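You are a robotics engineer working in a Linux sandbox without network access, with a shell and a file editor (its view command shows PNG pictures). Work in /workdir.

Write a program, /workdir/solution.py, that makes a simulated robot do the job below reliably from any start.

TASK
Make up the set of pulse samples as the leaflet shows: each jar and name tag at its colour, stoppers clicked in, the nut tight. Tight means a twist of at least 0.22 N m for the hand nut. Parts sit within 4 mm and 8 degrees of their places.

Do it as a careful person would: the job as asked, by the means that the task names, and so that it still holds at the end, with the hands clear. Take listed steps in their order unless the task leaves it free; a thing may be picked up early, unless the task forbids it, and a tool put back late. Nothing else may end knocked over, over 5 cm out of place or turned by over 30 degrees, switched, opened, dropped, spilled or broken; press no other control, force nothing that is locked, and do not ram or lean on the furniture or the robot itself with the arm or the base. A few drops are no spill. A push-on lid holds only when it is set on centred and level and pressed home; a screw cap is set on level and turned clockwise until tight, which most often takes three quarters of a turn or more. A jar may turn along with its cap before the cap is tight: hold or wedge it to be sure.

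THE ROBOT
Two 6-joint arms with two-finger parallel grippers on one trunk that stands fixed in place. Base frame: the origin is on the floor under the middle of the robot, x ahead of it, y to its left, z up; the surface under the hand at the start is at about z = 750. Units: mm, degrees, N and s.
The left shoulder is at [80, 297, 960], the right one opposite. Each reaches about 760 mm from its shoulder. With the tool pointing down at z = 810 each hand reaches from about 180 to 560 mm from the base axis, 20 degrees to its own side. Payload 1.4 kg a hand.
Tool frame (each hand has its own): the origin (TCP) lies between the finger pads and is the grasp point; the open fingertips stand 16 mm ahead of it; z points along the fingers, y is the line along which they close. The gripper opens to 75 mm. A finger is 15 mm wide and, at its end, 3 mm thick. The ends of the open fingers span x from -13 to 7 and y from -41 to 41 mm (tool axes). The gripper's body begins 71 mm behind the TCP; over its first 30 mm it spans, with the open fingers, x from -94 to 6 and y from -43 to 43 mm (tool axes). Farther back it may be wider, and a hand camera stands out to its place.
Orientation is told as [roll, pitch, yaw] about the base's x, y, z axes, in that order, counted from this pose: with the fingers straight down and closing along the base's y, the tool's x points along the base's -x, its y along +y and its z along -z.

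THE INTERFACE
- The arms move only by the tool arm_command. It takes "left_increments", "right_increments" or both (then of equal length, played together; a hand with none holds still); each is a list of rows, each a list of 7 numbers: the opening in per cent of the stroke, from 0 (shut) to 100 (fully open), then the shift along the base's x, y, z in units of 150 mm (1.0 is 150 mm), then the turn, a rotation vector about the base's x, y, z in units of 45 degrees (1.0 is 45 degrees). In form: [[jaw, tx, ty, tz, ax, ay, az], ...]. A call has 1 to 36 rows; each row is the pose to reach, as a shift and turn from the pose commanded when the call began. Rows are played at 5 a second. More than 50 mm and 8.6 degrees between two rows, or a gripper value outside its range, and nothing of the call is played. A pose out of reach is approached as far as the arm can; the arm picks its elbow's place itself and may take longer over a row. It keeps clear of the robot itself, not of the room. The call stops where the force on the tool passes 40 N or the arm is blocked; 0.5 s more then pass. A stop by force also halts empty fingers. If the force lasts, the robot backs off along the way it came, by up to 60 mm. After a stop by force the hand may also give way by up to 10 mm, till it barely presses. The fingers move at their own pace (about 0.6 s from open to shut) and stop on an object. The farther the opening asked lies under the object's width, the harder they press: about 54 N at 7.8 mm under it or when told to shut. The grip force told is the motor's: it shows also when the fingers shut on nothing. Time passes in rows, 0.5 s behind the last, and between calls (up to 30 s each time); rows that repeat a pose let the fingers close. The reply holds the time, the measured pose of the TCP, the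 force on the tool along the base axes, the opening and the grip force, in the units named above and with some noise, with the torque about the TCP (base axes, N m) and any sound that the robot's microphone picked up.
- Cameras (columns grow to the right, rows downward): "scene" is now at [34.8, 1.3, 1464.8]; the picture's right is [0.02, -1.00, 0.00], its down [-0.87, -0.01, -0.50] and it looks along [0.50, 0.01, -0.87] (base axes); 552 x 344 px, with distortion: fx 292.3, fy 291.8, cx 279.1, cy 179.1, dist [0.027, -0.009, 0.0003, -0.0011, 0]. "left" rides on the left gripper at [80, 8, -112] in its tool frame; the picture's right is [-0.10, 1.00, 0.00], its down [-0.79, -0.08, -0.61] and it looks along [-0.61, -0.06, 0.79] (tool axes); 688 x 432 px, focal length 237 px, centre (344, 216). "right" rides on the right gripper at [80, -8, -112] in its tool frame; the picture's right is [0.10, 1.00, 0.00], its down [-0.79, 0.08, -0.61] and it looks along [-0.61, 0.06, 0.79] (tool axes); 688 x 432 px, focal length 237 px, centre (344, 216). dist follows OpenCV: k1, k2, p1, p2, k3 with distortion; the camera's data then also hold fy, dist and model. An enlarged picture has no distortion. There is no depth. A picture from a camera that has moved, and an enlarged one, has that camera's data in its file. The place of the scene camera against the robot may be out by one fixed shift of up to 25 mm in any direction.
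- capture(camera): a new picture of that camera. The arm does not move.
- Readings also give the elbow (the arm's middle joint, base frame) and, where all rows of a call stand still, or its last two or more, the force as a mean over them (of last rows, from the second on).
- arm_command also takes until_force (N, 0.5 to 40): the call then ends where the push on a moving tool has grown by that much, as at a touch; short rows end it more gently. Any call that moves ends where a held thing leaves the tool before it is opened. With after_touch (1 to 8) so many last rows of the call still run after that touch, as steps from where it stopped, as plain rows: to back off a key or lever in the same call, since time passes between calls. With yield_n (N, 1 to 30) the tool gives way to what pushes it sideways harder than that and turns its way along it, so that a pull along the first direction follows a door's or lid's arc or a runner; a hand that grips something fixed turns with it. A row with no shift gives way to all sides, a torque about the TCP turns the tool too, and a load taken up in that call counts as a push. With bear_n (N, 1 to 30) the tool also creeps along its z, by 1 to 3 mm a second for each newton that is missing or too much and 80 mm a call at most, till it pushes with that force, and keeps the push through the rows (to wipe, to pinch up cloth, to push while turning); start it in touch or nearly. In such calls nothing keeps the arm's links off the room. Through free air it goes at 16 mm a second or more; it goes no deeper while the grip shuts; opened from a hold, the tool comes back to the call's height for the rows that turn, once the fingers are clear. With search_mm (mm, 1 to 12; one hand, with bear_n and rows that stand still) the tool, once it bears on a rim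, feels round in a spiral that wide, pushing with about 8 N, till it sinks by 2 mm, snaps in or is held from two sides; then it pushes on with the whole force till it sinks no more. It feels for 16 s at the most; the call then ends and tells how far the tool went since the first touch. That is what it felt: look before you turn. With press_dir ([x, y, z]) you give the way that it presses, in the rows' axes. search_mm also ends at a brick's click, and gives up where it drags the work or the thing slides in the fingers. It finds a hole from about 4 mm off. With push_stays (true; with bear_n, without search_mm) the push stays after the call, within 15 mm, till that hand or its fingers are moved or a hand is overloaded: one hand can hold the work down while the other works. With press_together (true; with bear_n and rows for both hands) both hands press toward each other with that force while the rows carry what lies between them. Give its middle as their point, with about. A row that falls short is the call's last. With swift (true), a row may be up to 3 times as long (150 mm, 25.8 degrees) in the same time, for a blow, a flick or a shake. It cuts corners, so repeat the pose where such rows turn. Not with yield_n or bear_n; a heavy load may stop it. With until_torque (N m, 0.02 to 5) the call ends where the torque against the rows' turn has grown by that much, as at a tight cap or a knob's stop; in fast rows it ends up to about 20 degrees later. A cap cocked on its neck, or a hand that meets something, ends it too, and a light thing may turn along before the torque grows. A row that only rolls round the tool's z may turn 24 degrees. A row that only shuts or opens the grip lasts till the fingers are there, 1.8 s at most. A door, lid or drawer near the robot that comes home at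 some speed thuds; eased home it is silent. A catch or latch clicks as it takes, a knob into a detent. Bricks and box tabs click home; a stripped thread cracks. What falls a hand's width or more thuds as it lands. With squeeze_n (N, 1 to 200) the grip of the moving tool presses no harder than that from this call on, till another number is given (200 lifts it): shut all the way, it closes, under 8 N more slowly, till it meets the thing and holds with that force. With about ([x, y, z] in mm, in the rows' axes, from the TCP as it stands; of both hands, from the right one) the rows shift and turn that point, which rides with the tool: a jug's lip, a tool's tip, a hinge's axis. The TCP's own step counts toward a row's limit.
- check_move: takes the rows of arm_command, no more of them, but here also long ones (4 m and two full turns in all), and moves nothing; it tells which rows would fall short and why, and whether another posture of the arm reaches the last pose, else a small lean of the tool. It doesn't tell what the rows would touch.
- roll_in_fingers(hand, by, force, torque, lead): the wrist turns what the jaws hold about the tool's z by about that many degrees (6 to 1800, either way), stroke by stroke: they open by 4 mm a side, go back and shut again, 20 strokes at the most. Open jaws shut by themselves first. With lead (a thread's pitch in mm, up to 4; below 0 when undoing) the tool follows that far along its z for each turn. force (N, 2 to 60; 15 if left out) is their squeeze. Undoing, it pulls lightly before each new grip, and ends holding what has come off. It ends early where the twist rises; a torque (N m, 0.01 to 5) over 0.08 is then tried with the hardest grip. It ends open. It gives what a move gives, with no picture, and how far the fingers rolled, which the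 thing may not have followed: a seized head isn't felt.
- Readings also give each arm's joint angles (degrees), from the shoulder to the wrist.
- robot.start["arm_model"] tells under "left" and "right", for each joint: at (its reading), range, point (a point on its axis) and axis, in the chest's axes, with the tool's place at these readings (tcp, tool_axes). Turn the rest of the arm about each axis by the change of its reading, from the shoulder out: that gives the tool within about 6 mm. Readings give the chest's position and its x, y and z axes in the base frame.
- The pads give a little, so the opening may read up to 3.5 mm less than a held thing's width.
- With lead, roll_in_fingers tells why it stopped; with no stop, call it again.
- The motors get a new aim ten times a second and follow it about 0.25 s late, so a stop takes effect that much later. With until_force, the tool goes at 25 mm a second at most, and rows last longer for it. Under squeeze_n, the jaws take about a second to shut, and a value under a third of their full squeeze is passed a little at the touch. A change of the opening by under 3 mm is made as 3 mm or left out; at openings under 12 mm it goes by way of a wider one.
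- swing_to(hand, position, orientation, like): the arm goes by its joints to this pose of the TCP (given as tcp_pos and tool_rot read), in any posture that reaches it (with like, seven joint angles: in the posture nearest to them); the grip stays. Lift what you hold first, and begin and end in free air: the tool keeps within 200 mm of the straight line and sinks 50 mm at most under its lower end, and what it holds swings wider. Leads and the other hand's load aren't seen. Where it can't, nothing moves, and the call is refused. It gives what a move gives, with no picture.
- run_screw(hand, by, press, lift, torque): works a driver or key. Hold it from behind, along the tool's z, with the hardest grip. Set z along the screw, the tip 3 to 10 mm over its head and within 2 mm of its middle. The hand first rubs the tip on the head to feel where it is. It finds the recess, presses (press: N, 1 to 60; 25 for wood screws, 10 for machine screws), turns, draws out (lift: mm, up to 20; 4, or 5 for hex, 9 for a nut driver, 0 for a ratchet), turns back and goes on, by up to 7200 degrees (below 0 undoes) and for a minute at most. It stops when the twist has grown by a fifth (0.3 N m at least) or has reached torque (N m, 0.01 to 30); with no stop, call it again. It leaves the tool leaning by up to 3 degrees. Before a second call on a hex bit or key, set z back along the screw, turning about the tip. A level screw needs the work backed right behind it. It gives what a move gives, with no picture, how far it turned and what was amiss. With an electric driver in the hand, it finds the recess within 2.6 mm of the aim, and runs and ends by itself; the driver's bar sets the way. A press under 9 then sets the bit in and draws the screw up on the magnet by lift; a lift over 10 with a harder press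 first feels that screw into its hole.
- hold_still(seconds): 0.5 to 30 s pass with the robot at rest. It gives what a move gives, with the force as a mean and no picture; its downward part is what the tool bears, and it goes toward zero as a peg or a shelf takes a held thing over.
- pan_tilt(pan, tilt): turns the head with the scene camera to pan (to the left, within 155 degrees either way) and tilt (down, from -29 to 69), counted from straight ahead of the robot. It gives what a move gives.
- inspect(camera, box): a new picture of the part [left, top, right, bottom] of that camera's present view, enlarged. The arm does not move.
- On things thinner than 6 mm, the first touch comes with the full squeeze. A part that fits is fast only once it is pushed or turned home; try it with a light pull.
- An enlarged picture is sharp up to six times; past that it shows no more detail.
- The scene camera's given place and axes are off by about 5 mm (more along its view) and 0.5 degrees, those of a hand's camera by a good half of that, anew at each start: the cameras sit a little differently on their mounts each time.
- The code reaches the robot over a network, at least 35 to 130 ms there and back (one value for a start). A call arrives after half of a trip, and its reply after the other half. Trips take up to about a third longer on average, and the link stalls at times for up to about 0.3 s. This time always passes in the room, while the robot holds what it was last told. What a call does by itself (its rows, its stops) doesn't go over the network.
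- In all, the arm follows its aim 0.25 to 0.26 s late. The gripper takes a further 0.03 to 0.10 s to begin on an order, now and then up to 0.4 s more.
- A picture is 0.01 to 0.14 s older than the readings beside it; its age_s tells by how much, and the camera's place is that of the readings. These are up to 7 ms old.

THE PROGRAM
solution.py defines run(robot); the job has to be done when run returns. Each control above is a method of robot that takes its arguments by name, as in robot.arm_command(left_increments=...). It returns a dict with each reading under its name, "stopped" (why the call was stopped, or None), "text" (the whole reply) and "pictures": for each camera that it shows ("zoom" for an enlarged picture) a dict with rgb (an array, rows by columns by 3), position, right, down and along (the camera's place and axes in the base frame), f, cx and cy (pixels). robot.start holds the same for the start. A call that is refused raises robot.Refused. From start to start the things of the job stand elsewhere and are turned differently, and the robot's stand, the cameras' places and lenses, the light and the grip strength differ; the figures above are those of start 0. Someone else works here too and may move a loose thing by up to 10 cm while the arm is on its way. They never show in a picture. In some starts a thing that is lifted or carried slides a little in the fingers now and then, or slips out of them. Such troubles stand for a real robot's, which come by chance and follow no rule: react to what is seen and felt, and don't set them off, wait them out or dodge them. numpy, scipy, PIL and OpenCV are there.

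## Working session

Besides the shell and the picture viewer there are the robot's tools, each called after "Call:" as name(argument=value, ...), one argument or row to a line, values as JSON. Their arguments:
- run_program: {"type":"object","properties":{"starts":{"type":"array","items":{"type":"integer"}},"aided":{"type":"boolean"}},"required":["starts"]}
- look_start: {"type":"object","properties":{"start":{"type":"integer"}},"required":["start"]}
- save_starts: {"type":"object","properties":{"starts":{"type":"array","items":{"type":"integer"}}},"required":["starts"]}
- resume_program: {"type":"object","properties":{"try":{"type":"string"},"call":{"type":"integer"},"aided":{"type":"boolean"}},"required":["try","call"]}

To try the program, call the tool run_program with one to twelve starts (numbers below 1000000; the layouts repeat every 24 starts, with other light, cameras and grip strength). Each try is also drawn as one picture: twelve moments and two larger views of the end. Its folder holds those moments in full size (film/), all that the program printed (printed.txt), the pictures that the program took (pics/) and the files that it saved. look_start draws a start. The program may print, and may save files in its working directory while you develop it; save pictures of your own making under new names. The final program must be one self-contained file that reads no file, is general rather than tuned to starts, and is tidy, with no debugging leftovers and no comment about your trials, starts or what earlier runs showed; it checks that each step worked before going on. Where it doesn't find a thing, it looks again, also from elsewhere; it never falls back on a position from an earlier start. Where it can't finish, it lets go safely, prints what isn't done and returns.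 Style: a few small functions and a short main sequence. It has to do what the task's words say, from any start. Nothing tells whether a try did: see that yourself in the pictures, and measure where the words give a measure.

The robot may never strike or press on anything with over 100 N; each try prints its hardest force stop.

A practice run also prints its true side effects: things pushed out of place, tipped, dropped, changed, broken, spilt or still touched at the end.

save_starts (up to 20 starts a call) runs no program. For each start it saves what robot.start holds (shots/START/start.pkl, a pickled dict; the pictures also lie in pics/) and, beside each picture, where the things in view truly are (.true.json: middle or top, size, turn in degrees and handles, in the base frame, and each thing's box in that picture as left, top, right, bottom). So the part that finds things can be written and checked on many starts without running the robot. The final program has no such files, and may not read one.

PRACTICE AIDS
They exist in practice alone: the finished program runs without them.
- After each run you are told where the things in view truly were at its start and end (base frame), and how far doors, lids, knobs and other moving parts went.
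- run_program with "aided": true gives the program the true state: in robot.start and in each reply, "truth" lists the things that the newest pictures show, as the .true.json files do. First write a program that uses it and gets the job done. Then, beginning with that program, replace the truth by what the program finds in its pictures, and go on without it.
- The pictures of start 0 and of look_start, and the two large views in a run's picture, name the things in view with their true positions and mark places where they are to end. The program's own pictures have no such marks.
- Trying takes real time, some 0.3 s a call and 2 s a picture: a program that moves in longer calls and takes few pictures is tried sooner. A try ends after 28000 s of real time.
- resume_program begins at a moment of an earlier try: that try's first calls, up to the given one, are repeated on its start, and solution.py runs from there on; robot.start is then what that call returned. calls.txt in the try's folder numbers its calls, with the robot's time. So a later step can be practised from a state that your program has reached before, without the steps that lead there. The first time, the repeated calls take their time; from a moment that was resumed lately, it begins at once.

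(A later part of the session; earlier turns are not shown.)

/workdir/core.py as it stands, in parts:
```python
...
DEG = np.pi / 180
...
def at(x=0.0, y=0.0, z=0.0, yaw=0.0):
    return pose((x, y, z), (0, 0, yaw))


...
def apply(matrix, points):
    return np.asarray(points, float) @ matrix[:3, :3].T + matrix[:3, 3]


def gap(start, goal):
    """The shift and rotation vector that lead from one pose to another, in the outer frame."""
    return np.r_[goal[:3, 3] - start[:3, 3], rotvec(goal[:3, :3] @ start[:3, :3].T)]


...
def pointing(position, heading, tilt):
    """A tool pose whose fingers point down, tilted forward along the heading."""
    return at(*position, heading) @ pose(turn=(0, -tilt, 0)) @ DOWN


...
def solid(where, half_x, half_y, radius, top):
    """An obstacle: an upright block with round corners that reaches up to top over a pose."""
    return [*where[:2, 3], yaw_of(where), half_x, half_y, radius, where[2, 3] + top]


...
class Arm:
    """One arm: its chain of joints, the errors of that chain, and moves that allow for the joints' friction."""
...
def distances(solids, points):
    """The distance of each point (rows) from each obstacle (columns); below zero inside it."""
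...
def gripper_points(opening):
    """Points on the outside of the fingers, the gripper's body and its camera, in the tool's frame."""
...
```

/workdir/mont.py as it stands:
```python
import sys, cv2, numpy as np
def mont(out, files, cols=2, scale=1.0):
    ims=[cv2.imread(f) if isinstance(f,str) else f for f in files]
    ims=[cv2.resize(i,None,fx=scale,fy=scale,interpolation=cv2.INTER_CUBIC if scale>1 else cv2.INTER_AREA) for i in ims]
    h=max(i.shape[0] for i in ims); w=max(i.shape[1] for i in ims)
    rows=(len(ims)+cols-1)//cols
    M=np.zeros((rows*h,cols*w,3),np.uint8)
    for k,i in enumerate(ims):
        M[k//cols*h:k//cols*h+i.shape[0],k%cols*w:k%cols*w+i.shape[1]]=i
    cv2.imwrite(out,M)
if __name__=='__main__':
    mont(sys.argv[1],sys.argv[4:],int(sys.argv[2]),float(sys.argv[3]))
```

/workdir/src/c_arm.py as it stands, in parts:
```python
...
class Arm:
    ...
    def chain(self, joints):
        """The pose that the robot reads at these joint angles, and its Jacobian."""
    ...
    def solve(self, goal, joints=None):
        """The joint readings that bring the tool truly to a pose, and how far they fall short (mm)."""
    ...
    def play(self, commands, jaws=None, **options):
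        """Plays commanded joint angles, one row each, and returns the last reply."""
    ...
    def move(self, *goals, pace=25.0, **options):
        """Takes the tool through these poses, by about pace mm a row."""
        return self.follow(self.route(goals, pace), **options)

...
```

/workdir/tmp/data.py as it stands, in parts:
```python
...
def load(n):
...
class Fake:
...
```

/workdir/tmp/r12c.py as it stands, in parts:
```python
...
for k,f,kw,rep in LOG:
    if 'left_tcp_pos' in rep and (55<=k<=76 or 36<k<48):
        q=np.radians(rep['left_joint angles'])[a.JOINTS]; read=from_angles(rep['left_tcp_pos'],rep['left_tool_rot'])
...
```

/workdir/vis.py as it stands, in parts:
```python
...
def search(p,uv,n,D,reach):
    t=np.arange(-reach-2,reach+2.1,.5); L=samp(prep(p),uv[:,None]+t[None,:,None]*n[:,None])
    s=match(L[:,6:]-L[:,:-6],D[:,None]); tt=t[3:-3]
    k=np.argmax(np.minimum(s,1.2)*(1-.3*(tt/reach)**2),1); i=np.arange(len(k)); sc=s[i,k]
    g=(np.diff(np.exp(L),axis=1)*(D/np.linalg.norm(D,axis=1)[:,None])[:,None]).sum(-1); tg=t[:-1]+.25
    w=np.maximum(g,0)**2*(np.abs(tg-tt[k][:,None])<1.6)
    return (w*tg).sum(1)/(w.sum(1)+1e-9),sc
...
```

Call:
run_program(
  starts=[0],
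)

```text
start 0: the program ran to its end; ended at 114 s after 80 calls; force stops 0; side effects: none; picture: runs/015_start0/film.png
truly, at the start (base frame, mm): black sample jar middle [562.0, 396.0, 781.0], turned -13.0 degrees; black name tag middle [535.0, 73.0, 772.0], turned -100.0 degrees; red sample jar middle [294.0, 300.0, 781.0], turned 163.0 degrees; red name tag middle [543.0, -168.0, 772.0], turned -86.0 degrees; green sample jar middle [560.0, 317.0, 781.0], turned -130.0 degrees; green name tag middle [546.0, 138.0, 772.0], turned -100.0 degrees; yellow sample jar middle [604.0, 558.0, 781.0], turned 9.0 degrees; yellow name tag middle [557.0, 203.0, 772.0], turned -100.0 degrees; white sample jar middle [454.0, 320.0, 781.0], turned -173.0 degrees; white name tag middle [533.0, -36.0, 772.0], turned -86.0 degrees; orange sample jar middle [395.0, 412.0, 781.0], turned -101.0 degrees; orange name tag middle [538.0, -102.0, 772.0], turned -86.0 degrees; keeper bar middle [621.0, 18.0, 769.0], turned -90.0 degrees; small stopper middle [404.0, -270.0, 765.0], turned 65.0 degrees; small stopper middle [408.0, -339.0, 765.0], turned 80.0 degrees; small stopper middle [481.0, -323.0, 765.0], turned 33.0 degrees
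truly, at the end (base frame, mm): black sample jar middle [562.0, 396.0, 781.0], turned -13.0 degrees; black name tag middle [535.0, 73.0, 772.0], turned -100.0 degrees; red sample jar middle [294.0, 300.0, 781.0], turned 163.0 degrees; red name tag middle [543.0, -168.0, 772.0], turned -86.0 degrees; green sample jar middle [560.0, 317.0, 781.0], turned -130.0 degrees; green name tag middle [546.0, 138.0, 772.0], turned -100.0 degrees; yellow sample jar middle [604.0, 558.0, 781.0], turned 9.0 degrees; yellow name tag middle [557.0, 203.0, 772.0], turned -100.0 degrees; white sample jar middle [454.0, 320.0, 781.0], turned -173.0 degrees; white name tag middle [533.0, -36.0, 772.0], turned -86.0 degrees; orange sample jar middle [395.0, 412.0, 781.0], turned -101.0 degrees; orange name tag middle [538.0, -102.0, 772.0], turned -86.0 degrees; keeper bar middle [621.0, 18.0, 769.0], turned -90.0 degrees; small stopper middle [404.0, -270.0, 765.0], turned 65.0 degrees; small stopper middle [408.0, -339.0, 765.0], turned 80.0 degrees; small stopper middle [481.0, -323.0, 765.0], turned 33.0 degrees
      trim 0 [ 1.57 -1.37] -2.4 -0.06
      trim 1 [ 0.78 -1.02] -2.3 -0.05
      trim 2 [ 0.14 -0.5 ] -2.0 -0.02
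      trim 3 [-0.73  1.11] -2.5 0.16
      trim 4 [-0.48  1.49] -2.3 0.24
      trim 5 [ 1.85 -0.87] -0.6 0.35
      trim 6 [ 1.77 -0.98] -0.5 0.43
      trim 7 [-1.08  0.34] -1.7 0.42
      trim 8 [-0.59  1.01] -1.2 0.53
      trim 9 [ 0.15 -0.28] -0.6 0.52
0 after dip [-0.96  0.44 -0.47] off line [-0.9   0.41]
      trim 0 [ 2.55 -0.3 ] -3.3 0.36
      trim 1 [1.07 0.15] -0.7 0.3
      trim 2 [-0.98 -0.48] -1.2 0.21
      trim 3 [-0.88 -0.3 ] -0.9 0.22
      trim 4 [-0.74 -0.26] -0.7 0.25
      trim 5 [0.79 0.38] -0.1 0.3
      trim 6 [0.72 0.1 ] -0.1 0.28
      trim 7 [ 0.32 -0.57] 0.2 0.15
      trim 8 [ 0.03 -0.49] 0.2 0.14
      trim 9 [-1.06  0.6 ] -0.4 0.18
1 after dip [ 0.38 -0.13 -1.43] off line [ 0.53 -0.25]
      trim 0 [ 0.95 -0.31] -2.9 0.03
      trim 1 [ 0.82 -0.53] -2.3 -0.0
      trim 2 [-1.    0.28] -1.6 -0.25
      trim 3 [-0.48  0.65] -1.4 -0.17
      trim 4 [ 0.64 -0.71] -1.2 -0.23
      trim 5 [ 0.89 -0.62] -0.8 -0.21
      trim 6 [ 0.72 -0.61] 1.9 -0.23
      trim 7 [-0.94 -0.34] 1.6 -0.31
      trim 8 [-0.3   0.46] 1.6 -0.18
      trim 9 [ 1.14 -0.44] 2.2 -0.18
2 after dip [-0.82  1.   -2.59] off line [-0.51  0.79]
      trim 0 [1.64 0.5 ] -2.6 0.06
      trim 1 [0.12 0.22] -2.4 0.06
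3 after dip [-1.16  0.09 -2.74] off line [-0.74 -0.02]
      trim 0 [ 1.43 -2.01] -5.3 -0.26
      trim 1 [0.22 0.48] -3.3 -0.11
      trim 2 [0.2  0.34] -1.7 -0.02
4 after dip [-0.37 -0.35 -1.6 ] off line [-0.16 -0.45]
      trim 0 [ 1.01 -0.46] -3.6 -0.0
      trim 1 [ 0.93 -0.5 ] -2.3 -0.01
      trim 2 [-1.67  1.01] -2.3 0.18
      trim 3 [-0.12  0.7 ] -0.9 0.21
      trim 4 [ 0.59 -0.37] -0.3 0.1
      trim 5 [ 0.18 -0.18] 0.3 0.11
5 after dip [-0.43 -0.11 -4.54] off line [ 0.27 -0.33]
      trim 0 [-0.32 -0.79] -2.5 -0.08
      trim 1 [-0.21 -0.52] -1.0 -0.05
      trim 2 [-0.09 -0.46] -0.7 -0.03
      trim 3 [0.06 0.69] -0.6 0.0
      trim 4 [ 1.06 -0.15] 2.7 -0.02
      trim 5 [-0.15 -0.55] 2.5 -0.18
      trim 6 [ 0.07 -0.25] 2.6 -0.13
6 after dip [-0.99  0.86 -3.71] off line [-0.54  0.56]
      trim 0 [ 0.01 -0.73] -2.3 -0.2
      trim 1 [ 0.16 -0.33] -2.4 -0.15
7 after dip [-0.49  0.15 -4.29] off line [-0.01 -0.17]
real 180s calls 80
```

```bash
cd /workdir && cat runs/015_start0/printed.txt | cut -c1-150; python - <<'E'
import pickle
R=pickle.load(open('/workdir/runs/015_start0/probe.pkl','rb'))
print(R[7][3][:1500])
E
```

```text
      trim 0 [ 1.57 -1.37] -2.4 -0.06
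      trim 1 [ 0.78 -1.02] -2.3 -0.05
      trim 2 [ 0.14 -0.5 ] -2.0 -0.02
      trim 3 [-0.73  1.11] -2.5 0.16
      trim 4 [-0.48  1.49] -2.3 0.24
      trim 5 [ 1.85 -0.87] -0.6 0.35
      trim 6 [ 1.77 -0.98] -0.5 0.43
      trim 7 [-1.08  0.34] -1.7 0.42
      trim 8 [-0.59  1.01] -1.2 0.53
      trim 9 [ 0.15 -0.28] -0.6 0.52
0 after dip [-0.96  0.44 -0.47] off line [-0.9   0.41]
      trim 0 [ 2.55 -0.3 ] -3.3 0.36
      trim 1 [1.07 0.15] -0.7 0.3
      trim 2 [-0.98 -0.48] -1.2 0.21
      trim 3 [-0.88 -0.3 ] -0.9 0.22
      trim 4 [-0.74 -0.26] -0.7 0.25
      trim 5 [0.79 0.38] -0.1 0.3
      trim 6 [0.72 0.1 ] -0.1 0.28
      trim 7 [ 0.32 -0.57] 0.2 0.15
      trim 8 [ 0.03 -0.49] 0.2 0.14
      trim 9 [-1.06  0.6 ] -0.4 0.18
1 after dip [ 0.38 -0.13 -1.43] off line [ 0.53 -0.25]
      trim 0 [ 0.95 -0.31] -2.9 0.03
      trim 1 [ 0.82 -0.53] -2.3 -0.0
      trim 2 [-1.    0.28] -1.6 -0.25
      trim 3 [-0.48  0.65] -1.4 -0.17
      trim 4 [ 0.64 -0.71] -1.2 -0.23
      trim 5 [ 0.89 -0.62] -0.8 -0.21
      trim 6 [ 0.72 -0.61] 1.9 -0.23
      trim 7 [-0.94 -0.34] 1.6 -0.31
      trim 8 [-0.3   0.46] 1.6 -0.18
      trim 9 [ 1.14 -0.44] 2.2 -0.18
2 after dip [-0.82  1.   -2.59] off line [-0.51  0.79]
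      trim 0 [1.64 0.5 ] -2.6 0.06
      trim 1 [0.12 0.22] -2.4 0.06
3 after dip [-1.16  0.09 -2.74] off line [-0.74 -0.02]
      trim 0 [ 1.43 -2.01] -5.3 -0.26
      trim 1 [0.22 0.48] -3.3 -0.11
      trim 2 [0.2  0.34] -1.7 -0.02
4 after dip [-0.37 -0.35 -1.6 ] off line [-0.16 -0.45]
      trim 0 [ 1.01 -0.46] -3.6 -0.0
      trim 1 [ 0.93 -0.5 ] -2.3 -0.01
      trim 2 [-1.67  1.01] -2.3 0.18
      trim 3 [-0.12  0.7 ] -0.9 0.21
      trim 4 [ 0.59 -0.37] -0.3 0.1
      trim 5 [ 0.18 -0.18] 0.3 0.11
5 after dip [-0.43 -0.11 -4.54] off line [ 0.27 -0.33]
      trim 0 [-0.32 -0.79] -2.5 -0.08
      trim 1 [-0.21 -0.52] -1.0 -0.05
      trim 2 [-0.09 -0.46] -0.7 -0.03
      trim 3 [0.06 0.69] -0.6 0.0
      trim 4 [ 1.06 -0.15] 2.7 -0.02
      trim 5 [-0.15 -0.55] 2.5 -0.18
      trim 6 [ 0.07 -0.25] 2.6 -0.13
6 after dip [-0.99  0.86 -3.71] off line [-0.54  0.56]
      trim 0 [ 0.01 -0.73] -2.3 -0.2
      trim 1 [ 0.16 -0.33] -2.4 -0.15
7 after dip [-0.49  0.15 -4.29] off line [-0.01 -0.17]
real 180s calls 80
left hand would fall short: row 1, 2, 3, 4, 5, 6, 7, 8, 9, 10, 11, 12, 13, 14, 15, 16, 17, 18, 19, 20, 21, 22, 23, 24, 25, 26, 27, 28, 29, 30, 31, 32, 33, 34, 35 (row 1: the arm would meet the robot's body; short by 45.0 mm and 6.0 degrees; another posture of the arm reaches the last pose)
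```

```bash
cd /workdir && cat > solution.py <<'E'
import sys; sys.path.insert(0,'/workdir')
from dev import *
@guarded
def run(robot):
    a=Arm(robot,'left'); rng=np.random.default_rng(1)
    a.move(pointing((440,140,900),-22*DEG,15*DEG))
    F=np.radians([0,0,0,0.75,0.65,0.65]); out=[]
    for name,(hi,lo,half,n) in dict(V1=(3,0.8,1,14),V2=(1.8,0.5,2,8),V3=(2,0.6,1,10),V5=(4,1.2,1,20),V6=(2.2,0.5,2,14)).items():
        R=[]
        for k in range(8):
            q=a.joints+np.r_[0,0,0,rng.uniform(-.6,.6,3)]*DEG
            a.play([q+F*amp*(-1)**i for i,amp in enumerate(np.linspace(hi,lo,n)) for _ in range(half)]+[q])
            R.append((a.joints-q)/DEG)
        R=np.array(R); print(name,'mean',R.mean(0),'sd',R.std(0)); out.append(R)
    pickle.dump(out,open('d.pkl','wb'))
E
echo
```

```text
(no output)
```

Call:
run_program(
  starts=[0,5],
)

```text
start 0: the program ran to its end; ended at 183 s after 41 calls; force stops 0; side effects: none; picture: runs/016_start0/film.png
truly, at the start (base frame, mm): black sample jar middle [562.0, 396.0, 781.0], turned -13.0 degrees; black name tag middle [535.0, 73.0, 772.0], turned -100.0 degrees; red sample jar middle [294.0, 300.0, 781.0], turned 163.0 degrees; red name tag middle [543.0, -168.0, 772.0], turned -86.0 degrees; green sample jar middle [560.0, 317.0, 781.0], turned -130.0 degrees; green name tag middle [546.0, 138.0, 772.0], turned -100.0 degrees; yellow sample jar middle [604.0, 558.0, 781.0], turned 9.0 degrees; yellow name tag middle [557.0, 203.0, 772.0], turned -100.0 degrees; white sample jar middle [454.0, 320.0, 781.0], turned -173.0 degrees; white name tag middle [533.0, -36.0, 772.0], turned -86.0 degrees; orange sample jar middle [395.0, 412.0, 781.0], turned -101.0 degrees; orange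 name tag middle [538.0, -102.0, 772.0], turned -86.0 degrees; keeper bar middle [621.0, 18.0, 769.0], turned -90.0 degrees; small stopper middle [404.0, -270.0, 765.0], turned 65.0 degrees; small stopper middle [408.0, -339.0, 765.0], turned 80.0 degrees; small stopper middle [481.0, -323.0, 765.0], turned 33.0 degrees
truly, at the end (base frame, mm): black sample jar middle [562.0, 396.0, 781.0], turned -13.0 degrees; black name tag middle [535.0, 73.0, 772.0], turned -100.0 degrees; red sample jar middle [294.0, 300.0, 781.0], turned 163.0 degrees; red name tag middle [543.0, -168.0, 772.0], turned -86.0 degrees; green sample jar middle [560.0, 317.0, 781.0], turned -130.0 degrees; green name tag middle [546.0, 138.0, 772.0], turned -100.0 degrees; yellow sample jar middle [604.0, 558.0, 781.0], turned 9.0 degrees; yellow name tag middle [557.0, 203.0, 772.0], turned -100.0 degrees; white sample jar middle [454.0, 320.0, 781.0], turned -173.0 degrees; white name tag middle [533.0, -36.0, 772.0], turned -86.0 degrees; orange sample jar middle [395.0, 412.0, 781.0], turned -101.0 degrees; orange name tag middle [538.0, -102.0, 772.0], turned -86.0 degrees; keeper bar middle [621.0, 18.0, 769.0], turned -90.0 degrees; small stopper middle [404.0, -270.0, 765.0], turned 65.0 degrees; small stopper middle [408.0, -339.0, 765.0], turned 80.0 degrees; small stopper middle [481.0, -323.0, 765.0], turned 33.0 degrees
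V1 mean [-0.02 -0.01  0.    0.07  0.08  0.09] sd [0.05 0.02 0.03 0.14 0.08 0.09]
V2 mean [ 0.   -0.01  0.01  0.08  0.02 -0.02] sd [0.06 0.02 0.03 0.11 0.05 0.15]
V3 mean [-0.01  0.01  0.    0.06  0.08 -0.09] sd [0.08 0.03 0.02 0.2  0.25 0.17]
V5 mean [ 0.03 -0.    0.05 -0.01  0.07 -0.05] sd [0.06 0.02 0.13 0.13 0.04 0.06]
V6 mean [-0.02 -0.    0.05  0.04  0.01 -0.09] sd [0.05 0.04 0.08 0.18 0.06 0.11]
real 154s calls 41

start 5: the program ran to its end; ended at 182 s after 41 calls; force stops 0; side effects: none; picture: runs/016_start5/film.png
truly, at the start (base frame, mm): black sample jar middle [495.0, 351.0, 781.0], turned -167.0 degrees; black name tag middle [545.0, 19.0, 772.0], turned -87.0 degrees; red sample jar middle [217.0, 179.0, 781.0], turned -129.0 degrees; red name tag middle [559.0, -224.0, 772.0], turned -87.0 degrees; green sample jar middle [494.0, 274.0, 781.0], turned -174.0 degrees; green name tag middle [542.0, 84.0, 772.0], turned -87.0 degrees; yellow sample jar middle [460.0, 473.0, 781.0], turned 62.0 degrees; yellow name tag middle [538.0, 150.0, 772.0], turned -87.0 degrees; white sample jar middle [417.0, 300.0, 781.0], turned -133.0 degrees; white name tag middle [552.0, -92.0, 772.0], turned -87.0 degrees; orange sample jar middle [279.0, 380.0, 781.0], turned -7.0 degrees; orange name tag middle [555.0, -158.0, 772.0], turned -87.0 degrees; keeper bar middle [626.0, -27.0, 769.0], turned -87.0 degrees; small stopper middle [593.0, -309.0, 765.0], turned -139.0 degrees; small stopper middle [429.0, -372.0, 765.0], turned 109.0 degrees; small stopper middle [366.0, -315.0, 765.0], turned 72.0 degrees
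truly, at the end (base frame, mm): black sample jar middle [495.0, 351.0, 781.0], turned -167.0 degrees; black name tag middle [545.0, 19.0, 772.0], turned -87.0 degrees; red sample jar middle [217.0, 179.0, 781.0], turned -129.0 degrees; red name tag middle [559.0, -224.0, 772.0], turned -87.0 degrees; green sample jar middle [494.0, 274.0, 781.0], turned -174.0 degrees; green name tag middle [542.0, 84.0, 772.0], turned -87.0 degrees; yellow sample jar middle [460.0, 473.0, 781.0], turned 62.0 degrees; yellow name tag middle [538.0, 150.0, 772.0], turned -87.0 degrees; white sample jar middle [417.0, 300.0, 781.0], turned -133.0 degrees; white name tag middle [552.0, -92.0, 772.0], turned -87.0 degrees; orange sample jar middle [279.0, 380.0, 781.0], turned -7.0 degrees; orange name tag middle [555.0, -158.0, 772.0], turned -87.0 degrees; keeper bar middle [626.0, -27.0, 769.0], turned -87.0 degrees; small stopper middle [593.0, -309.0, 765.0], turned -139.0 degrees; small stopper middle [429.0, -372.0, 765.0], turned 109.0 degrees; small stopper middle [366.0, -315.0, 765.0], turned 72.0 degrees
V1 mean [ 0.01 -0.01  0.01  0.08  0.1   0.09] sd [0.06 0.03 0.06 0.11 0.14 0.11]
V2 mean [-0.01  0.    0.01 -0.03  0.07 -0.06] sd [0.05 0.02 0.02 0.15 0.16 0.05]
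V3 mean [ 0.01 -0.    0.01  0.    0.07 -0.12] sd [0.04 0.03 0.04 0.26 0.28 0.15]
V5 mean [0.   0.   0.   0.01 0.06 0.06] sd [0.04 0.02 0.04 0.1  0.03 0.08]
V6 mean [-0.01 -0.01  0.03 -0.05  0.   -0.05] sd [0.03 0.02 0.03 0.2  0.05 0.09]
real 150s calls 41
```

```bash
cd /workdir && python - <<'E'
import pickle,re
R=pickle.load(open('/workdir/runs/015_start0/probe.pkl','rb'))
for tilt,turn,P,t in R:
    m=re.search(r'short: row ([\d, ]+)\((.*)',t)
    bad=[int(x) for x in m.group(1).split(',')] if m else []
    g={p:(i+1 in bad) for i,p in enumerate(P)}
    print(tilt,turn,' | '.join(''.join('X' if g[x,y] else '.' for y in (300,200,130,60,0,-60,-130)) for x in (230,270,310,350,390)),m.group(2)[:70] if m else t[:80])
E
```

```text
0 -45 ...XXXX | ....... | ....... | ......X | ......X row 4: the arm would meet the robot's body; short by 55.0 mm and 8.0 d
0 0 ....... | ....... | ......X | ......X | ......X row 21: the arm can't take that pose from this posture; short by 13.0 
0 45 ....... | ....... | ....... | ......X | ......X row 22: the arm can't take that pose from this posture; short by 36.0 
15 -45 XXXXXXX | ..XXXXX | ....... | ....... | ....... row 1: the arm would meet the robot's body; short by 7.0 mm and 2.0 de
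15 0 XXXXXXX | XXXXXXX | XXXXXXX | XXXXXXX | XXXXXXX row 1: the arm would meet the robot's body; short by 8.0 mm and 1.0 de
15 45 XXXXXXX | XXXXXXX | XXXXXXX | XXXXXXX | XXXXXXX row 1: the arm would meet the robot's body; short by 7.0 mm and 2.0 de
30 -45 XXXXXXX | XXXXXXX | XXXXXXX | XXXXXXX | XXXXXXX row 1: the arm would meet the robot's body; short by 33.0 mm and 8.0 d
30 0 XXXXXXX | XXXXXXX | XXXXXXX | XXXXXXX | XXXXXXX row 1: the arm would meet the robot's body; short by 45.0 mm and 6.0 d
30 45 XXXXXXX | XXXXXXX | XXXXXXX | XXXXXXX | XXXXXXX row 1: the arm would meet the robot's body; short by 33.0 mm and 8.0 d
45 -45 XXXXXXX | XXXXXXX | XXXXXXX | XXXXXXX | XXXXXXX row 1: the arm would meet the robot's body; short by 53.0 mm and 16.0 
45 0 XXXXXXX | XXXXXXX | XXXXXXX | XXXXXXX | XXXXXXX row 1: the arm would meet the robot's body; short by 109.0 mm and 23.0
45 45 XXXXXXX | XXXXXXX | XXXXXXX | XXXXXXX | XXXXXXX row 1: the arm would meet the robot's body; short by 53.0 mm and 16.0 
```

```bash
cd /workdir && cat > solution.py <<'E'
import sys,re; sys.path.insert(0,'/workdir')
from dev import *
@guarded
def run(robot):
    a=Arm(robot,'left'); R=[]
    first=abs(robot.start['left_tcp_pos'][0]-305.5)<0.3
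    z=770 if first else 870
    for b in (-75,-60,-45,-30,-10,15,45):
        u=np.array([np.cos(b*DEG),np.sin(b*DEG),0])
        a.move(pointing(np.array([60,300,930])+u*400,b*DEG,15*DEG),hold=0)
        start=a.chain(a.aim)[0]
        for tilt,turn in ((0,0),(15,0),(30,0),(45,0),(15,40),(15,-40),(30,40),(30,-40)):
            P=[pointing(np.array([60,300,z])+u*r,(b+turn)*DEG,tilt*DEG) for r in range(440,99,-10)]
            rows=[[50,*(gap(start,g)/np.repeat([150,45*DEG],3)).tolist()] for g in P]
            t=robot.check_move(left_increments=rows)['text']
            m=re.search(r'\(row (\d+): (.*)',t)
            R.append((b,tilt,turn,P[int(m.group(1))-1] if m else None,m.group(2) if m else t))
    pickle.dump(R,open('probe.pkl','wb'))
E
echo
```

```text
(no output)
```

Call:
run_program(
  starts=[0,5],
)

```text
start 0: the program ran to its end; ended at 21 s after 63 calls; force stops 0; side effects: none; picture: runs/017_start0/film.png
truly, at the start (base frame, mm): black sample jar middle [562.0, 396.0, 781.0], turned -13.0 degrees; black name tag middle [535.0, 73.0, 772.0], turned -100.0 degrees; red sample jar middle [294.0, 300.0, 781.0], turned 163.0 degrees; red name tag middle [543.0, -168.0, 772.0], turned -86.0 degrees; green sample jar middle [560.0, 317.0, 781.0], turned -130.0 degrees; green name tag middle [546.0, 138.0, 772.0], turned -100.0 degrees; yellow sample jar middle [604.0, 558.0, 781.0], turned 9.0 degrees; yellow name tag middle [557.0, 203.0, 772.0], turned -100.0 degrees; white sample jar middle [454.0, 320.0, 781.0], turned -173.0 degrees; white name tag middle [533.0, -36.0, 772.0], turned -86.0 degrees; orange sample jar middle [395.0, 412.0, 781.0], turned -101.0 degrees; orange name tag middle [538.0, -102.0, 772.0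], turned -86.0 degrees; keeper bar middle [621.0, 18.0, 769.0], turned -90.0 degrees; small stopper middle [404.0, -270.0, 765.0], turned 65.0 degrees; small stopper middle [408.0, -339.0, 765.0], turned 80.0 degrees; small stopper middle [481.0, -323.0, 765.0], turned 33.0 degrees
truly, at the end (base frame, mm): black sample jar middle [562.0, 396.0, 781.0], turned -13.0 degrees; black name tag middle [535.0, 73.0, 772.0], turned -100.0 degrees; red sample jar middle [294.0, 300.0, 781.0], turned 163.0 degrees; red name tag middle [543.0, -168.0, 772.0], turned -86.0 degrees; green sample jar middle [560.0, 317.0, 781.0], turned -130.0 degrees; green name tag middle [546.0, 138.0, 772.0], turned -100.0 degrees; yellow sample jar middle [604.0, 558.0, 781.0], turned 9.0 degrees; yellow name tag middle [557.0, 203.0, 772.0], turned -100.0 degrees; white sample jar middle [454.0, 320.0, 781.0], turned -173.0 degrees; white name tag middle [533.0, -36.0, 772.0], turned -86.0 degrees; orange sample jar middle [395.0, 412.0, 781.0], turned -101.0 degrees; orange name tag middle [538.0, -102.0, 772.0], turned -86.0 degrees; keeper bar middle [621.0, 18.0, 769.0], turned -90.0 degrees; small stopper middle [404.0, -270.0, 765.0], turned 65.0 degrees; small stopper middle [408.0, -339.0, 765.0], turned 80.0 degrees; small stopper middle [481.0, -323.0, 765.0], turned 33.0 degrees
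real 56s calls 63

start 5: the program ran to its end; ended at 20 s after 63 calls; force stops 0; side effects: none; picture: runs/017_start5/film.png
truly, at the start (base frame, mm): black sample jar middle [495.0, 351.0, 781.0], turned -167.0 degrees; black name tag middle [545.0, 19.0, 772.0], turned -87.0 degrees; red sample jar middle [217.0, 179.0, 781.0], turned -129.0 degrees; red name tag middle [559.0, -224.0, 772.0], turned -87.0 degrees; green sample jar middle [494.0, 274.0, 781.0], turned -174.0 degrees; green name tag middle [542.0, 84.0, 772.0], turned -87.0 degrees; yellow sample jar middle [460.0, 473.0, 781.0], turned 62.0 degrees; yellow name tag middle [538.0, 150.0, 772.0], turned -87.0 degrees; white sample jar middle [417.0, 300.0, 781.0], turned -133.0 degrees; white name tag middle [552.0, -92.0, 772.0], turned -87.0 degrees; orange sample jar middle [279.0, 380.0, 781.0], turned -7.0 degrees; orange name tag middle [555.0, -158.0, 772.0], turned -87.0 degrees; keeper bar middle [626.0, -27.0, 769.0], turned -87.0 degrees; small stopper middle [593.0, -309.0, 765.0], turned -139.0 degrees; small stopper middle [429.0, -372.0, 765.0], turned 109.0 degrees; small stopper middle [366.0, -315.0, 765.0], turned 72.0 degrees
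truly, at the end (base frame, mm): black sample jar middle [495.0, 351.0, 781.0], turned -167.0 degrees; black name tag middle [545.0, 19.0, 772.0], turned -87.0 degrees; red sample jar middle [217.0, 179.0, 781.0], turned -129.0 degrees; red name tag middle [559.0, -224.0, 772.0], turned -87.0 degrees; green sample jar middle [494.0, 274.0, 781.0], turned -174.0 degrees; green name tag middle [542.0, 84.0, 772.0], turned -87.0 degrees; yellow sample jar middle [460.0, 473.0, 781.0], turned 62.0 degrees; yellow name tag middle [538.0, 150.0, 772.0], turned -87.0 degrees; white sample jar middle [417.0, 300.0, 781.0], turned -133.0 degrees; white name tag middle [552.0, -92.0, 772.0], turned -87.0 degrees; orange sample jar middle [279.0, 380.0, 781.0], turned -7.0 degrees; orange name tag middle [555.0, -158.0, 772.0], turned -87.0 degrees; keeper bar middle [626.0, -27.0, 769.0], turned -87.0 degrees; small stopper middle [593.0, -309.0, 765.0], turned -139.0 degrees; small stopper middle [429.0, -372.0, 765.0], turned 109.0 degrees; small stopper middle [366.0, -315.0, 765.0], turned 72.0 degrees
real 44s calls 63
```

```bash
cd /workdir/tmp && cat > pr.py <<'E'
from data import *
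a=Arm(Fake(0),'left')
for r in ('017_start0','017_start5'):
    for b,tilt,turn,P,t in pickle.load(open(f'/workdir/runs/{r}/probe.pkl','rb')):
        if P is None: print(b,tilt,turn,'ok'); continue
        q=a.solve(P)[0]
        print(b,tilt,turn,'tcp',P[:3,3].round(),'cam',apply(P,(85,8,-118)).round(),'wr',apply(P,(-44,0,-170)).round(),'q',(q[1:4]/DEG).round(),t[14:32],t.split('short by')[1][:8])
E
python pr.py
```

```text
-75 0 0 tcp [ 174. -125.  770.] cam [160. -41. 888.] wr [ 185. -168.  940.] q [59. 64. 56.] meet the robot's b  109.0 m
-75 15 0 tcp [ 174. -125.  770.] cam [152. -14. 862.] wr [ 173. -124.  946.] q [45. 91. 29.] meet the robot's b  109.0 m
-75 30 0 tcp [ 174. -125.  770.] cam [147.   5. 830.] wr [162. -80. 939.] q [ 36. 111.   3.] meet the robot's b  109.0 m
-75 45 0 tcp [ 174. -125.  770.] cam [144.  16. 793.] wr [151. -39. 921.] q [ 33. 128. -26.] meet the robot's b  109.0 m
-75 15 40 tcp [ 174. -125.  770.] cam [ 86. -54. 862.] wr [ 173. -124.  946.] q [46. 89. 34.] meet the robot's b  108.0 m
-75 15 -40 tcp [ 174. -125.  770.] cam [229. -26. 862.] wr [ 175. -124.  946.] q [46. 89. 34.] meet the robot's b  110.0 m
-75 30 40 tcp [ 174. -125.  770.] cam [ 70. -42. 830.] wr [135. -98. 939.] q [ 39. 105.  14.] meet the robot's b  111.0 m
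-75 30 -40 tcp [ 174. -125.  770.] cam [237.  -8. 830.] wr [194. -83. 939.] q [ 39. 105.  14.] meet the robot's b  109.0 m
-60 0 0 tcp [220.  23. 770.] cam [184. 100. 888.] wr [242. -15. 940.] q [ 35. 109.  35.] meet the robot's b  5.0 mm 
-60 15 0 tcp [225.  14. 770.] cam [176. 116. 862.] wr [224.  16. 946.] q [ 26. 124.  15.] meet the robot's b  10.0 mm
-60 30 0 tcp [235.  -3. 770.] cam [176. 116. 830.] wr [212.  38. 939.] q [ 22. 136.  -8.] meet the robot's b  7.0 mm 
-60 45 0 tcp [240. -12. 770.] cam [175. 117. 793.] wr [195.  65. 921.] q [ 23. 148. -36.] meet the robot's b  10.0 mm
-60 15 40 tcp [275. -72. 770.] cam [172. -26. 862.] wr [274. -72. 946.] q [44. 93. 32.] meet the robot's b  9.0 mm 
-60 15 -40 tcp [235.  -3. 770.] cam [262. 106. 862.] wr [235.  -2. 946.] q [ 30. 117.  21.] meet the robot's b  8.0 mm 
-60 30 40 tcp [280. -81. 770.] cam [158. -28. 830.] wr [236. -65. 939.] q [ 39. 105.  14.] meet the robot's b  35.0 mm
-60 30 -40 tcp [230.   6. 770.] cam [261. 135. 830.] wr [238.  52. 939.] q [ 23. 133.   2.] meet the robot's b  7.0 mm 
-45 0 0 tcp [208. 152. 770.] cam [154. 217. 888.] wr [240. 120. 940.] q [ 18. 139.  23.] meet the robot's b  6.0 mm 
-45 15 0 tcp [244. 116. 770.] cam [170. 201. 862.] wr [243. 117. 946.] q [ 15. 142.   8.] meet the robot's b  10.0 mm
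-45 30 0 tcp [265.  95. 770.] cam [177. 194. 830.] wr [232. 128. 939.] q [ 13. 150. -13.] meet the robot's b  7.0 mm 
-45 45 0 tcp [272.  88. 770.] cam [176. 195. 793.] wr [209. 151. 921.] q [ 16. 162. -43.] meet the robot's b  8.0 mm 
-45 15 40 tcp [279.  81. 770.] cam [168.  99. 862.] wr [278.  81. 946.] q [ 24. 128.  17.] meet the robot's b  12.0 mm
-45 15 -40 tcp [223. 137. 770.] cam [221. 250. 862.] wr [223. 139. 946.] q [ 10. 148.  10.] meet the robot's b  9.0 mm 
-45 30 40 tcp [307.  53. 770.] cam [176.  72. 830.] wr [261.  57. 939.] q [ 25. 130.   3.] meet the robot's b  10.0 mm
-45 30 -40 tcp [223. 137. 770.] cam [219. 270. 830.] wr [219. 184. 939.] q [  5. 158.  -4.] meet the robot's b  9.0 mm 
-30 0 0 tcp [190. 225. 770.] cam [120. 274. 888.] wr [228. 203. 940.] q [  8. 153.  19.] meet the robot's b  13.0 mm
-30 15 0 tcp [268. 180. 770.] cam [174. 243. 862.] wr [267. 181. 946.] q [ 12. 147.   7.] meet the robot's b  3.0 mm 
-30 30 0 tcp [285. 170. 770.] cam [174. 243. 830.] wr [245. 193. 939.] q [  8. 157. -15.] meet the robot's b  10.0 mm
-30 45 0 tcp [294. 165. 770.] cam [174. 244. 793.] wr [217. 210. 921.] q [ 13. 169. -47.] meet the robot's b  9.0 mm 
-30 15 40 tcp [277. 175. 770.] cam [164. 163. 862.] wr [275. 175. 946.] q [ 14. 143.  12.] meet the robot's b  11.0 mm
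-30 15 -40 tcp [225. 205. 770.] cam [194. 314. 862.] wr [224. 206. 946.] q [  3. 157.   9.] meet the robot's b  7.0 mm 
-30 30 40 tcp [302. 160. 770.] cam [171. 145. 830.] wr [256. 152. 939.] q [ 14. 147.  -2.] meet the robot's b  13.0 mm
-30 30 -40 tcp [225. 205. 770.] cam [187. 332. 830.] wr [209. 249. 939.] q [ -3. 167.  -4.] meet the robot's b  12.0 mm
-10 0 0 tcp [198. 276. 770.] cam [116. 298. 888.] wr [241. 268. 940.] q [  6. 155.  19.] meet the robot's b  4.0 mm 
-10 15 0 tcp [277. 262. 770.] cam [167. 289. 862.] wr [275. 262. 946.] q [  8. 151.   6.] meet the robot's b  8.0 mm 
-10 30 0 tcp [306. 257. 770.] cam [177. 287. 830.] wr [260. 265. 939.] q [  6. 159. -16.] meet the robot's b  7.0 mm 
-10 45 0 tcp [316. 255. 770.] cam [176. 288. 793.] wr [228. 270. 921.] q [ 12. 171. -48.] meet the robot's b  4.0 mm 
-10 15 40 tcp [267. 264. 770.] cam [165. 214. 862.] wr [266. 263. 946.] q [  7. 152.   9.] meet the robot's b  10.0 mm
-10 15 -40 tcp [237. 269. 770.] cam [171. 360. 862.] wr [236. 270. 946.] q [  1. 159.   9.] meet the robot's b  6.0 mm 
-10 30 40 tcp [296. 258. 770.] cam [178. 199. 830.] wr [256. 235. 939.] q [  7. 156.  -4.] meet the robot's b  7.0 mm 
-10 30 -40 tcp [257. 265. 770.] cam [178. 372. 830.] wr [227. 301. 939.] q [ -1. 165.  -4.] meet the robot's b  4.0 mm 
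15 0 0 tcp [195. 336. 770.] cam [111. 322. 888.] wr [238. 348. 940.] q [  6. 155.  19.] meet the robot's b  6.0 mm 
15 15 0 tcp [273. 357. 770.] cam [162. 336. 862.] wr [271. 357. 946.] q [  8. 151.   6.] meet the robot's b  11.0 mm
15 30 0 tcp [301. 365. 770.] cam [171. 338. 830.] wr [256. 353. 939.] q [  6. 159. -16.] meet the robot's b  12.0 mm
15 45 0 tcp [311. 367. 770.] cam [170. 338. 793.] wr [225. 344. 921.] q [ 12. 171. -48.] meet the robot's b  10.0 mm
15 15 40 tcp [244. 349. 770.] cam [172. 261. 862.] wr [243. 348. 946.] q [  3. 157.   9.] meet the robot's b  5.0 mm 
15 15 -40 tcp [273. 357. 770.] cam [174. 412. 862.] wr [271. 358. 946.] q [  9. 150.  10.] meet the robot's b  4.0 mm 
15 30 40 tcp [263. 354. 770.] cam [180. 250. 830.] wr [236. 316. 939.] q [  1. 163.  -4.] meet the robot's b  4.0 mm 
15 30 -40 tcp [292. 362. 770.] cam [175. 425. 830.] wr [249. 382. 939.] q [  7. 156.  -4.] meet the robot's b  8.0 mm 
45 0 0 tcp [180. 420. 770.] cam [114. 366. 888.] wr [211. 451. 940.] q [ 11. 148.  20.] meet the robot's b  4.0 mm 
45 15 0 tcp [258. 498. 770.] cam [173. 424. 862.] wr [257. 497. 946.] q [ 18. 137.  10.] meet the robot's b  5.0 mm 
45 30 0 tcp [279. 519. 770.] cam [180. 431. 830.] wr [246. 486. 939.] q [ 16. 145. -12.] meet the robot's b  7.0 mm 
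45 45 0 tcp [286. 526. 770.] cam [179. 430. 793.] wr [223. 463. 921.] q [ 18. 157. -41.] meet the robot's b  5.0 mm 
45 15 40 tcp [208. 448. 770.] cam [191. 337. 862.] wr [208. 447. 946.] q [  7. 152.   9.] meet the robot's b  8.0 mm 
45 15 -40 tcp [201. 441. 770.] cam [ 89. 440. 862.] wr [200. 441. 946.] q [  5. 155.   9.] meet the robot's b  7.0 mm 
45 30 40 tcp [223. 463. 770.] cam [203. 331. 830.] wr [219. 416. 939.] q [  5. 158.  -4.] meet the robot's b  6.0 mm 
45 30 -40 tcp [201. 441. 770.] cam [ 69. 438. 830.] wr [155. 437. 939.] q [ -1. 165.  -4.] meet the robot's b  13.0 mm
-75 0 0 tcp [ 174. -125.  870.] cam [160. -41. 988.] wr [ 185. -168. 1040.] q [53. 52. 75.] meet the robot's b  8.0 mm 
-75 15 0 tcp [ 174. -125.  870.] cam [152. -14. 962.] wr [ 173. -124. 1046.] q [36. 81. 47.] meet the robot's b  8.0 mm 
-75 30 0 tcp [ 174. -125.  870.] cam [147.   5. 930.] wr [ 162.  -80. 1039.] q [ 24. 104.  23.] meet the robot's b  8.0 mm 
-75 45 0 tcp [ 174. -125.  870.] cam [144.  16. 893.] wr [ 151.  -39. 1021.] q [ 16. 122.  -3.] meet the robot's b  8.0 mm 
-75 15 40 tcp [ 174. -125.  870.] cam [ 86. -54. 962.] wr [ 173. -124. 1046.] q [37. 80. 52.] meet the robot's b  9.0 mm 
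-75 15 -40 tcp [ 174. -125.  870.] cam [229. -26. 962.] wr [ 175. -124. 1046.] q [37. 80. 52.] meet the robot's b  9.0 mm 
-75 30 40 tcp [ 174. -125.  870.] cam [ 70. -42. 930.] wr [ 135.  -98. 1039.] q [28. 97. 33.] meet the robot's b  10.0 mm
-75 30 -40 tcp [ 174. -125.  870.] cam [237.  -8. 930.] wr [ 194.  -83. 1039.] q [28. 97. 33.] meet the robot's b  9.0 mm 
-60 0 0 tcp [200.  58. 870.] cam [164. 135. 988.] wr [ 222.   19. 1040.] q [ 16. 112.  52.] meet the robot's b  6.0 mm 
-60 15 0 tcp [195.  66. 870.] cam [146. 168. 962.] wr [ 194.   67. 1046.] q [  1. 129.  35.] meet the robot's b  12.0 mm
-60 30 0 tcp [195.  66. 870.] cam [136. 185. 930.] wr [ 172.  107. 1039.] q [-12. 144.  18.] meet the robot's b  9.0 mm 
-60 45 0 tcp [195.  66. 870.] cam [130. 194. 893.] wr [ 150.  143. 1021.] q [-23. 158.  -0.] meet the robot's b  5.0 mm 
-60 15 40 tcp [175. 101. 870.] cam [ 72. 147. 962.] wr [ 174.  101. 1046.] q [ -7. 136.  39.] meet the robot's b  12.0 mm
-60 15 -40 tcp [200.  58. 870.] cam [227. 167. 962.] wr [ 200.   59. 1046.] q [  4. 126.  39.] meet the robot's b  12.0 mm
-60 30 40 tcp [175. 101. 870.] cam [ 53. 154. 930.] wr [ 131.  117. 1039.] q [-17. 146.  30.] meet the robot's b  5.0 mm 
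-60 30 -40 tcp [200.  58. 870.] cam [231. 187. 930.] wr [ 208.  104. 1039.] q [ -5. 137.  27.] meet the robot's b  12.0 mm
-45 0 0 tcp [194. 166. 870.] cam [140. 231. 988.] wr [ 225.  135. 1040.] q [ -2. 133.  50.] meet the robot's b  4.0 mm 
-45 15 0 tcp [194. 166. 870.] cam [120. 251. 962.] wr [ 193.  167. 1046.] q [-18. 145.  39.] meet the robot's b  8.0 mm 
-45 30 0 tcp [201. 159. 870.] cam [113. 258. 930.] wr [ 168.  192. 1039.] q [-32. 155.  27.] meet the robot's b  12.0 mm
-45 45 0 tcp [208. 152. 870.] cam [113. 259. 893.] wr [ 145.  215. 1021.] q [-46. 167.  15.] meet the robot's b  6.0 mm 
-45 15 40 tcp [166. 194. 870.] cam [ 55. 212. 962.] wr [ 165.  194. 1046.] q [-28. 150.  47.] meet the robot's b  6.0 mm 
-45 15 -40 tcp [201. 159. 870.] cam [200. 271. 962.] wr [ 201.  160. 1046.] q [-15. 142.  41.] meet the robot's b  5.0 mm 
-45 30 40 tcp [159. 201. 870.] cam [ 28. 221. 930.] wr [ 112.  205. 1039.] q [-44. 158.  48.] meet the robot's b  12.0 mm
-45 30 -40 tcp [201. 159. 870.] cam [198. 291. 930.] wr [ 197.  205. 1039.] q [-25. 151.  34.] meet the robot's b  4.0 mm 
-30 0 0 tcp [199. 220. 870.] cam [129. 269. 988.] wr [ 237.  198. 1040.] q [ -9. 139.  50.] meet the robot's b  4.0 mm 
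-30 15 0 tcp [225. 205. 870.] cam [131. 268. 962.] wr [ 223.  206. 1046.] q [-18. 145.  39.] meet the robot's b  9.0 mm 
-30 30 0 tcp [233. 200. 870.] cam [122. 273. 930.] wr [ 193.  223. 1039.] q [-32. 155.  27.] meet the robot's b  11.0 mm
-30 45 0 tcp [233. 200. 870.] cam [113. 279. 893.] wr [ 156.  245. 1021.] q [-51. 167.  19.] meet the robot's b  8.0 mm 
-30 15 40 tcp [164. 240. 870.] cam [ 52. 228. 962.] wr [ 162.  240. 1046.] q [-38. 154.  52.] meet the robot's b  11.0 mm
-30 15 -40 tcp [199. 220. 870.] cam [168. 329. 962.] wr [ 198.  221. 1046.] q [-25. 149.  45.] meet the robot's b  6.0 mm 
-30 30 40 tcp [164. 240. 870.] cam [ 32. 225. 930.] wr [ 118.  232. 1039.] q [-50. 159.  54.] meet the robot's b  8.0 mm 
-30 30 -40 tcp [199. 220. 870.] cam [161. 347. 930.] wr [ 183.  264. 1039.] q [-37. 156.  42.] meet the robot's b  5.0 mm 
-10 0 0 tcp [218. 272. 870.] cam [135. 295. 988.] wr [ 261.  265. 1040.] q [ -9. 139.  50.] meet the robot's b  4.0 mm 
-10 15 0 tcp [247. 267. 870.] cam [138. 294. 962.] wr [ 246.  267. 1046.] q [-18. 145.  39.] meet the robot's b  8.0 mm 
-10 30 0 tcp [257. 265. 870.] cam [128. 296. 930.] wr [ 211.  273. 1039.] q [-32. 155.  27.] meet the robot's b  11.0 mm
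-10 45 0 tcp [247. 267. 870.] cam [107. 300. 893.] wr [ 159.  282. 1021.] q [-56. 168.  23.] meet the robot's b  11.0 mm
-10 15 40 tcp [178. 279. 870.] cam [ 77. 230. 962.] wr [ 177.  278. 1046.] q [-38. 154.  52.] meet the robot's b  8.0 mm 
-10 15 -40 tcp [188. 277. 870.] cam [122. 369. 962.] wr [ 187.  279. 1046.] q [-35. 153.  50.] meet the robot's b  9.0 mm 
-10 30 40 tcp [178. 279. 870.] cam [ 59. 220. 930.] wr [ 138.  256. 1039.] q [-50. 159.  54.] meet the robot's b  6.0 mm 
-10 30 -40 tcp [188. 277. 870.] cam [109. 384. 930.] wr [ 158.  313. 1039.] q [-47. 158.  51.] meet the robot's b  6.0 mm 
15 0 0 tcp [215. 341. 870.] cam [130. 327. 988.] wr [ 257.  353. 1040.] q [ -9. 139.  50.] meet the robot's b  4.0 mm 
15 15 0 tcp [244. 349. 870.] cam [133. 328. 962.] wr [ 242.  349. 1046.] q [-18. 145.  39.] meet the robot's b  8.0 mm 
15 30 0 tcp [253. 352. 870.] cam [123. 325. 930.] wr [ 208.  340. 1039.] q [-32. 155.  27.] meet the robot's b  11.0 mm
15 45 0 tcp [253. 352. 870.] cam [112. 322. 893.] wr [ 167.  329. 1021.] q [-51. 167.  19.] meet the robot's b  6.0 mm 
15 15 40 tcp [195. 336. 870.] cam [124. 249. 962.] wr [ 194.  335. 1046.] q [-31. 151.  48.] meet the robot's b  4.0 mm 
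15 15 -40 tcp [176. 331. 870.] cam [ 77. 386. 962.] wr [ 175.  332. 1046.] q [-38. 154.  52.] meet the robot's b  7.0 mm 
15 30 40 tcp [186. 334. 870.] cam [103. 230. 930.] wr [ 159.  295. 1039.] q [-47. 158.  51.] meet the robot's b  11.0 mm
15 30 -40 tcp [176. 331. 870.] cam [ 59. 394. 930.] wr [ 133.  351. 1039.] q [-50. 159.  54.] meet the robot's b  5.0 mm 
45 0 0 tcp [173. 413. 870.] cam [107. 359. 988.] wr [ 204.  444. 1040.] q [ -9. 139.  50.] meet the robot's b  4.0 mm 
45 15 0 tcp [194. 434. 870.] cam [109. 360. 962.] wr [ 193.  433. 1046.] q [-18. 145.  39.] meet the robot's b  8.0 mm 
45 30 0 tcp [201. 441. 870.] cam [102. 353. 930.] wr [ 168.  408. 1039.] q [-32. 155.  27.] meet the robot's b  11.0 mm
45 45 0 tcp [216. 456. 870.] cam [108. 360. 893.] wr [ 153.  393. 1021.] q [-42. 165.  11.] meet the robot's b  4.0 mm 
45 15 40 tcp [187. 427. 870.] cam [169. 316. 962.] wr [ 187.  426. 1046.] q [-20. 145.  43.] meet the robot's b  10.0 mm
45 15 -40 tcp [159. 399. 870.] cam [ 46. 397. 962.] wr [ 158.  399. 1046.] q [-31. 151.  48.] meet the robot's b  6.0 mm 
45 30 40 tcp [187. 427. 870.] cam [168. 296. 930.] wr [ 183.  381. 1039.] q [-31. 153.  38.] meet the robot's b  5.0 mm 
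45 30 -40 tcp [152. 392. 870.] cam [ 19. 388. 930.] wr [ 105.  388. 1039.] q [-47. 158.  51.] meet the robot's b  11.0 mm
```

```bash
cd /workdir/tmp && cat > pr2.py <<'E'
from data import *
pts=gripper_points(37)
D=[]
for r in ('017_start0','017_start5'):
    for b,tilt,turn,P,t in pickle.load(open(f'/workdir/runs/{r}/probe.pkl','rb')):
        if P is None or b==-75: continue
        D.append((b,tilt,turn,P,float(t.split('short by')[1].split()[0])))
for hx,hy,top,rad in ((168,440,862,55),(175,430,870,55),(180,430,875,55)):
    S=np.array([solid(at(),hx,hy,0,top),solid(at(60,300),0,0,rad,1100)])
    d=np.array([distances(S,apply(P,pts)).min() for *_,P,s in D])
    print(hx,hy,top,rad,np.percentile(d,[0,10,50,90,100]))
    print([(b,t,u,int(P[2,3]),round(x)) for (b,t,u,P,s),x in zip(D,d) if x>0.5])
E
python pr2.py
```

```text
168 440 862 55 [-25.81  -8.96   0.     6.54   9.7 ]
[(-60, 0, 0, 770, 9), (-60, 15, -40, 770, 10), (-60, 30, -40, 770, 9), (-45, 0, 0, 770, 3), (-45, 15, -40, 770, 7), (-45, 30, -40, 770, 4), (45, 30, 40, 770, 4), (-60, 0, 0, 870, 9), (-60, 15, 0, 870, 5), (-60, 30, 0, 870, 5), (-60, 45, 0, 870, 4), (-60, 15, -40, 870, 7), (-60, 30, -40, 870, 8), (-45, 0, 0, 870, 6), (-45, 15, 0, 870, 1), (-45, 15, -40, 870, 9), (-45, 30, -40, 870, 9), (-30, 15, 0, 870, 1), (-30, 15, -40, 870, 6), (-30, 30, -40, 870, 7), (-10, 15, 0, 870, 1), (-10, 15, -40, 870, 1), (15, 15, 0, 870, 1), (15, 15, 40, 870, 6), (45, 15, 0, 870, 1), (45, 45, 0, 870, 4)]
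175 430 870 55 [-25.81  -8.96   0.     1.35   3.62]
[(-60, 0, 0, 770, 2), (-60, 15, -40, 770, 3), (-60, 30, -40, 770, 2), (-60, 0, 0, 870, 2), (-60, 30, -40, 870, 1), (-45, 15, -40, 870, 2), (-45, 30, -40, 870, 2), (-30, 15, 0, 870, 1), (-10, 15, 0, 870, 1), (15, 15, 0, 870, 1), (45, 15, 0, 870, 1), (45, 45, 0, 870, 4)]
180 430 875 55 [-25.81  -8.96   0.     0.     3.49]
[(-30, 15, 0, 870, 1), (-10, 15, 0, 870, 1), (15, 15, 0, 870, 1), (45, 15, 0, 870, 1), (45, 45, 0, 870, 3)]
```

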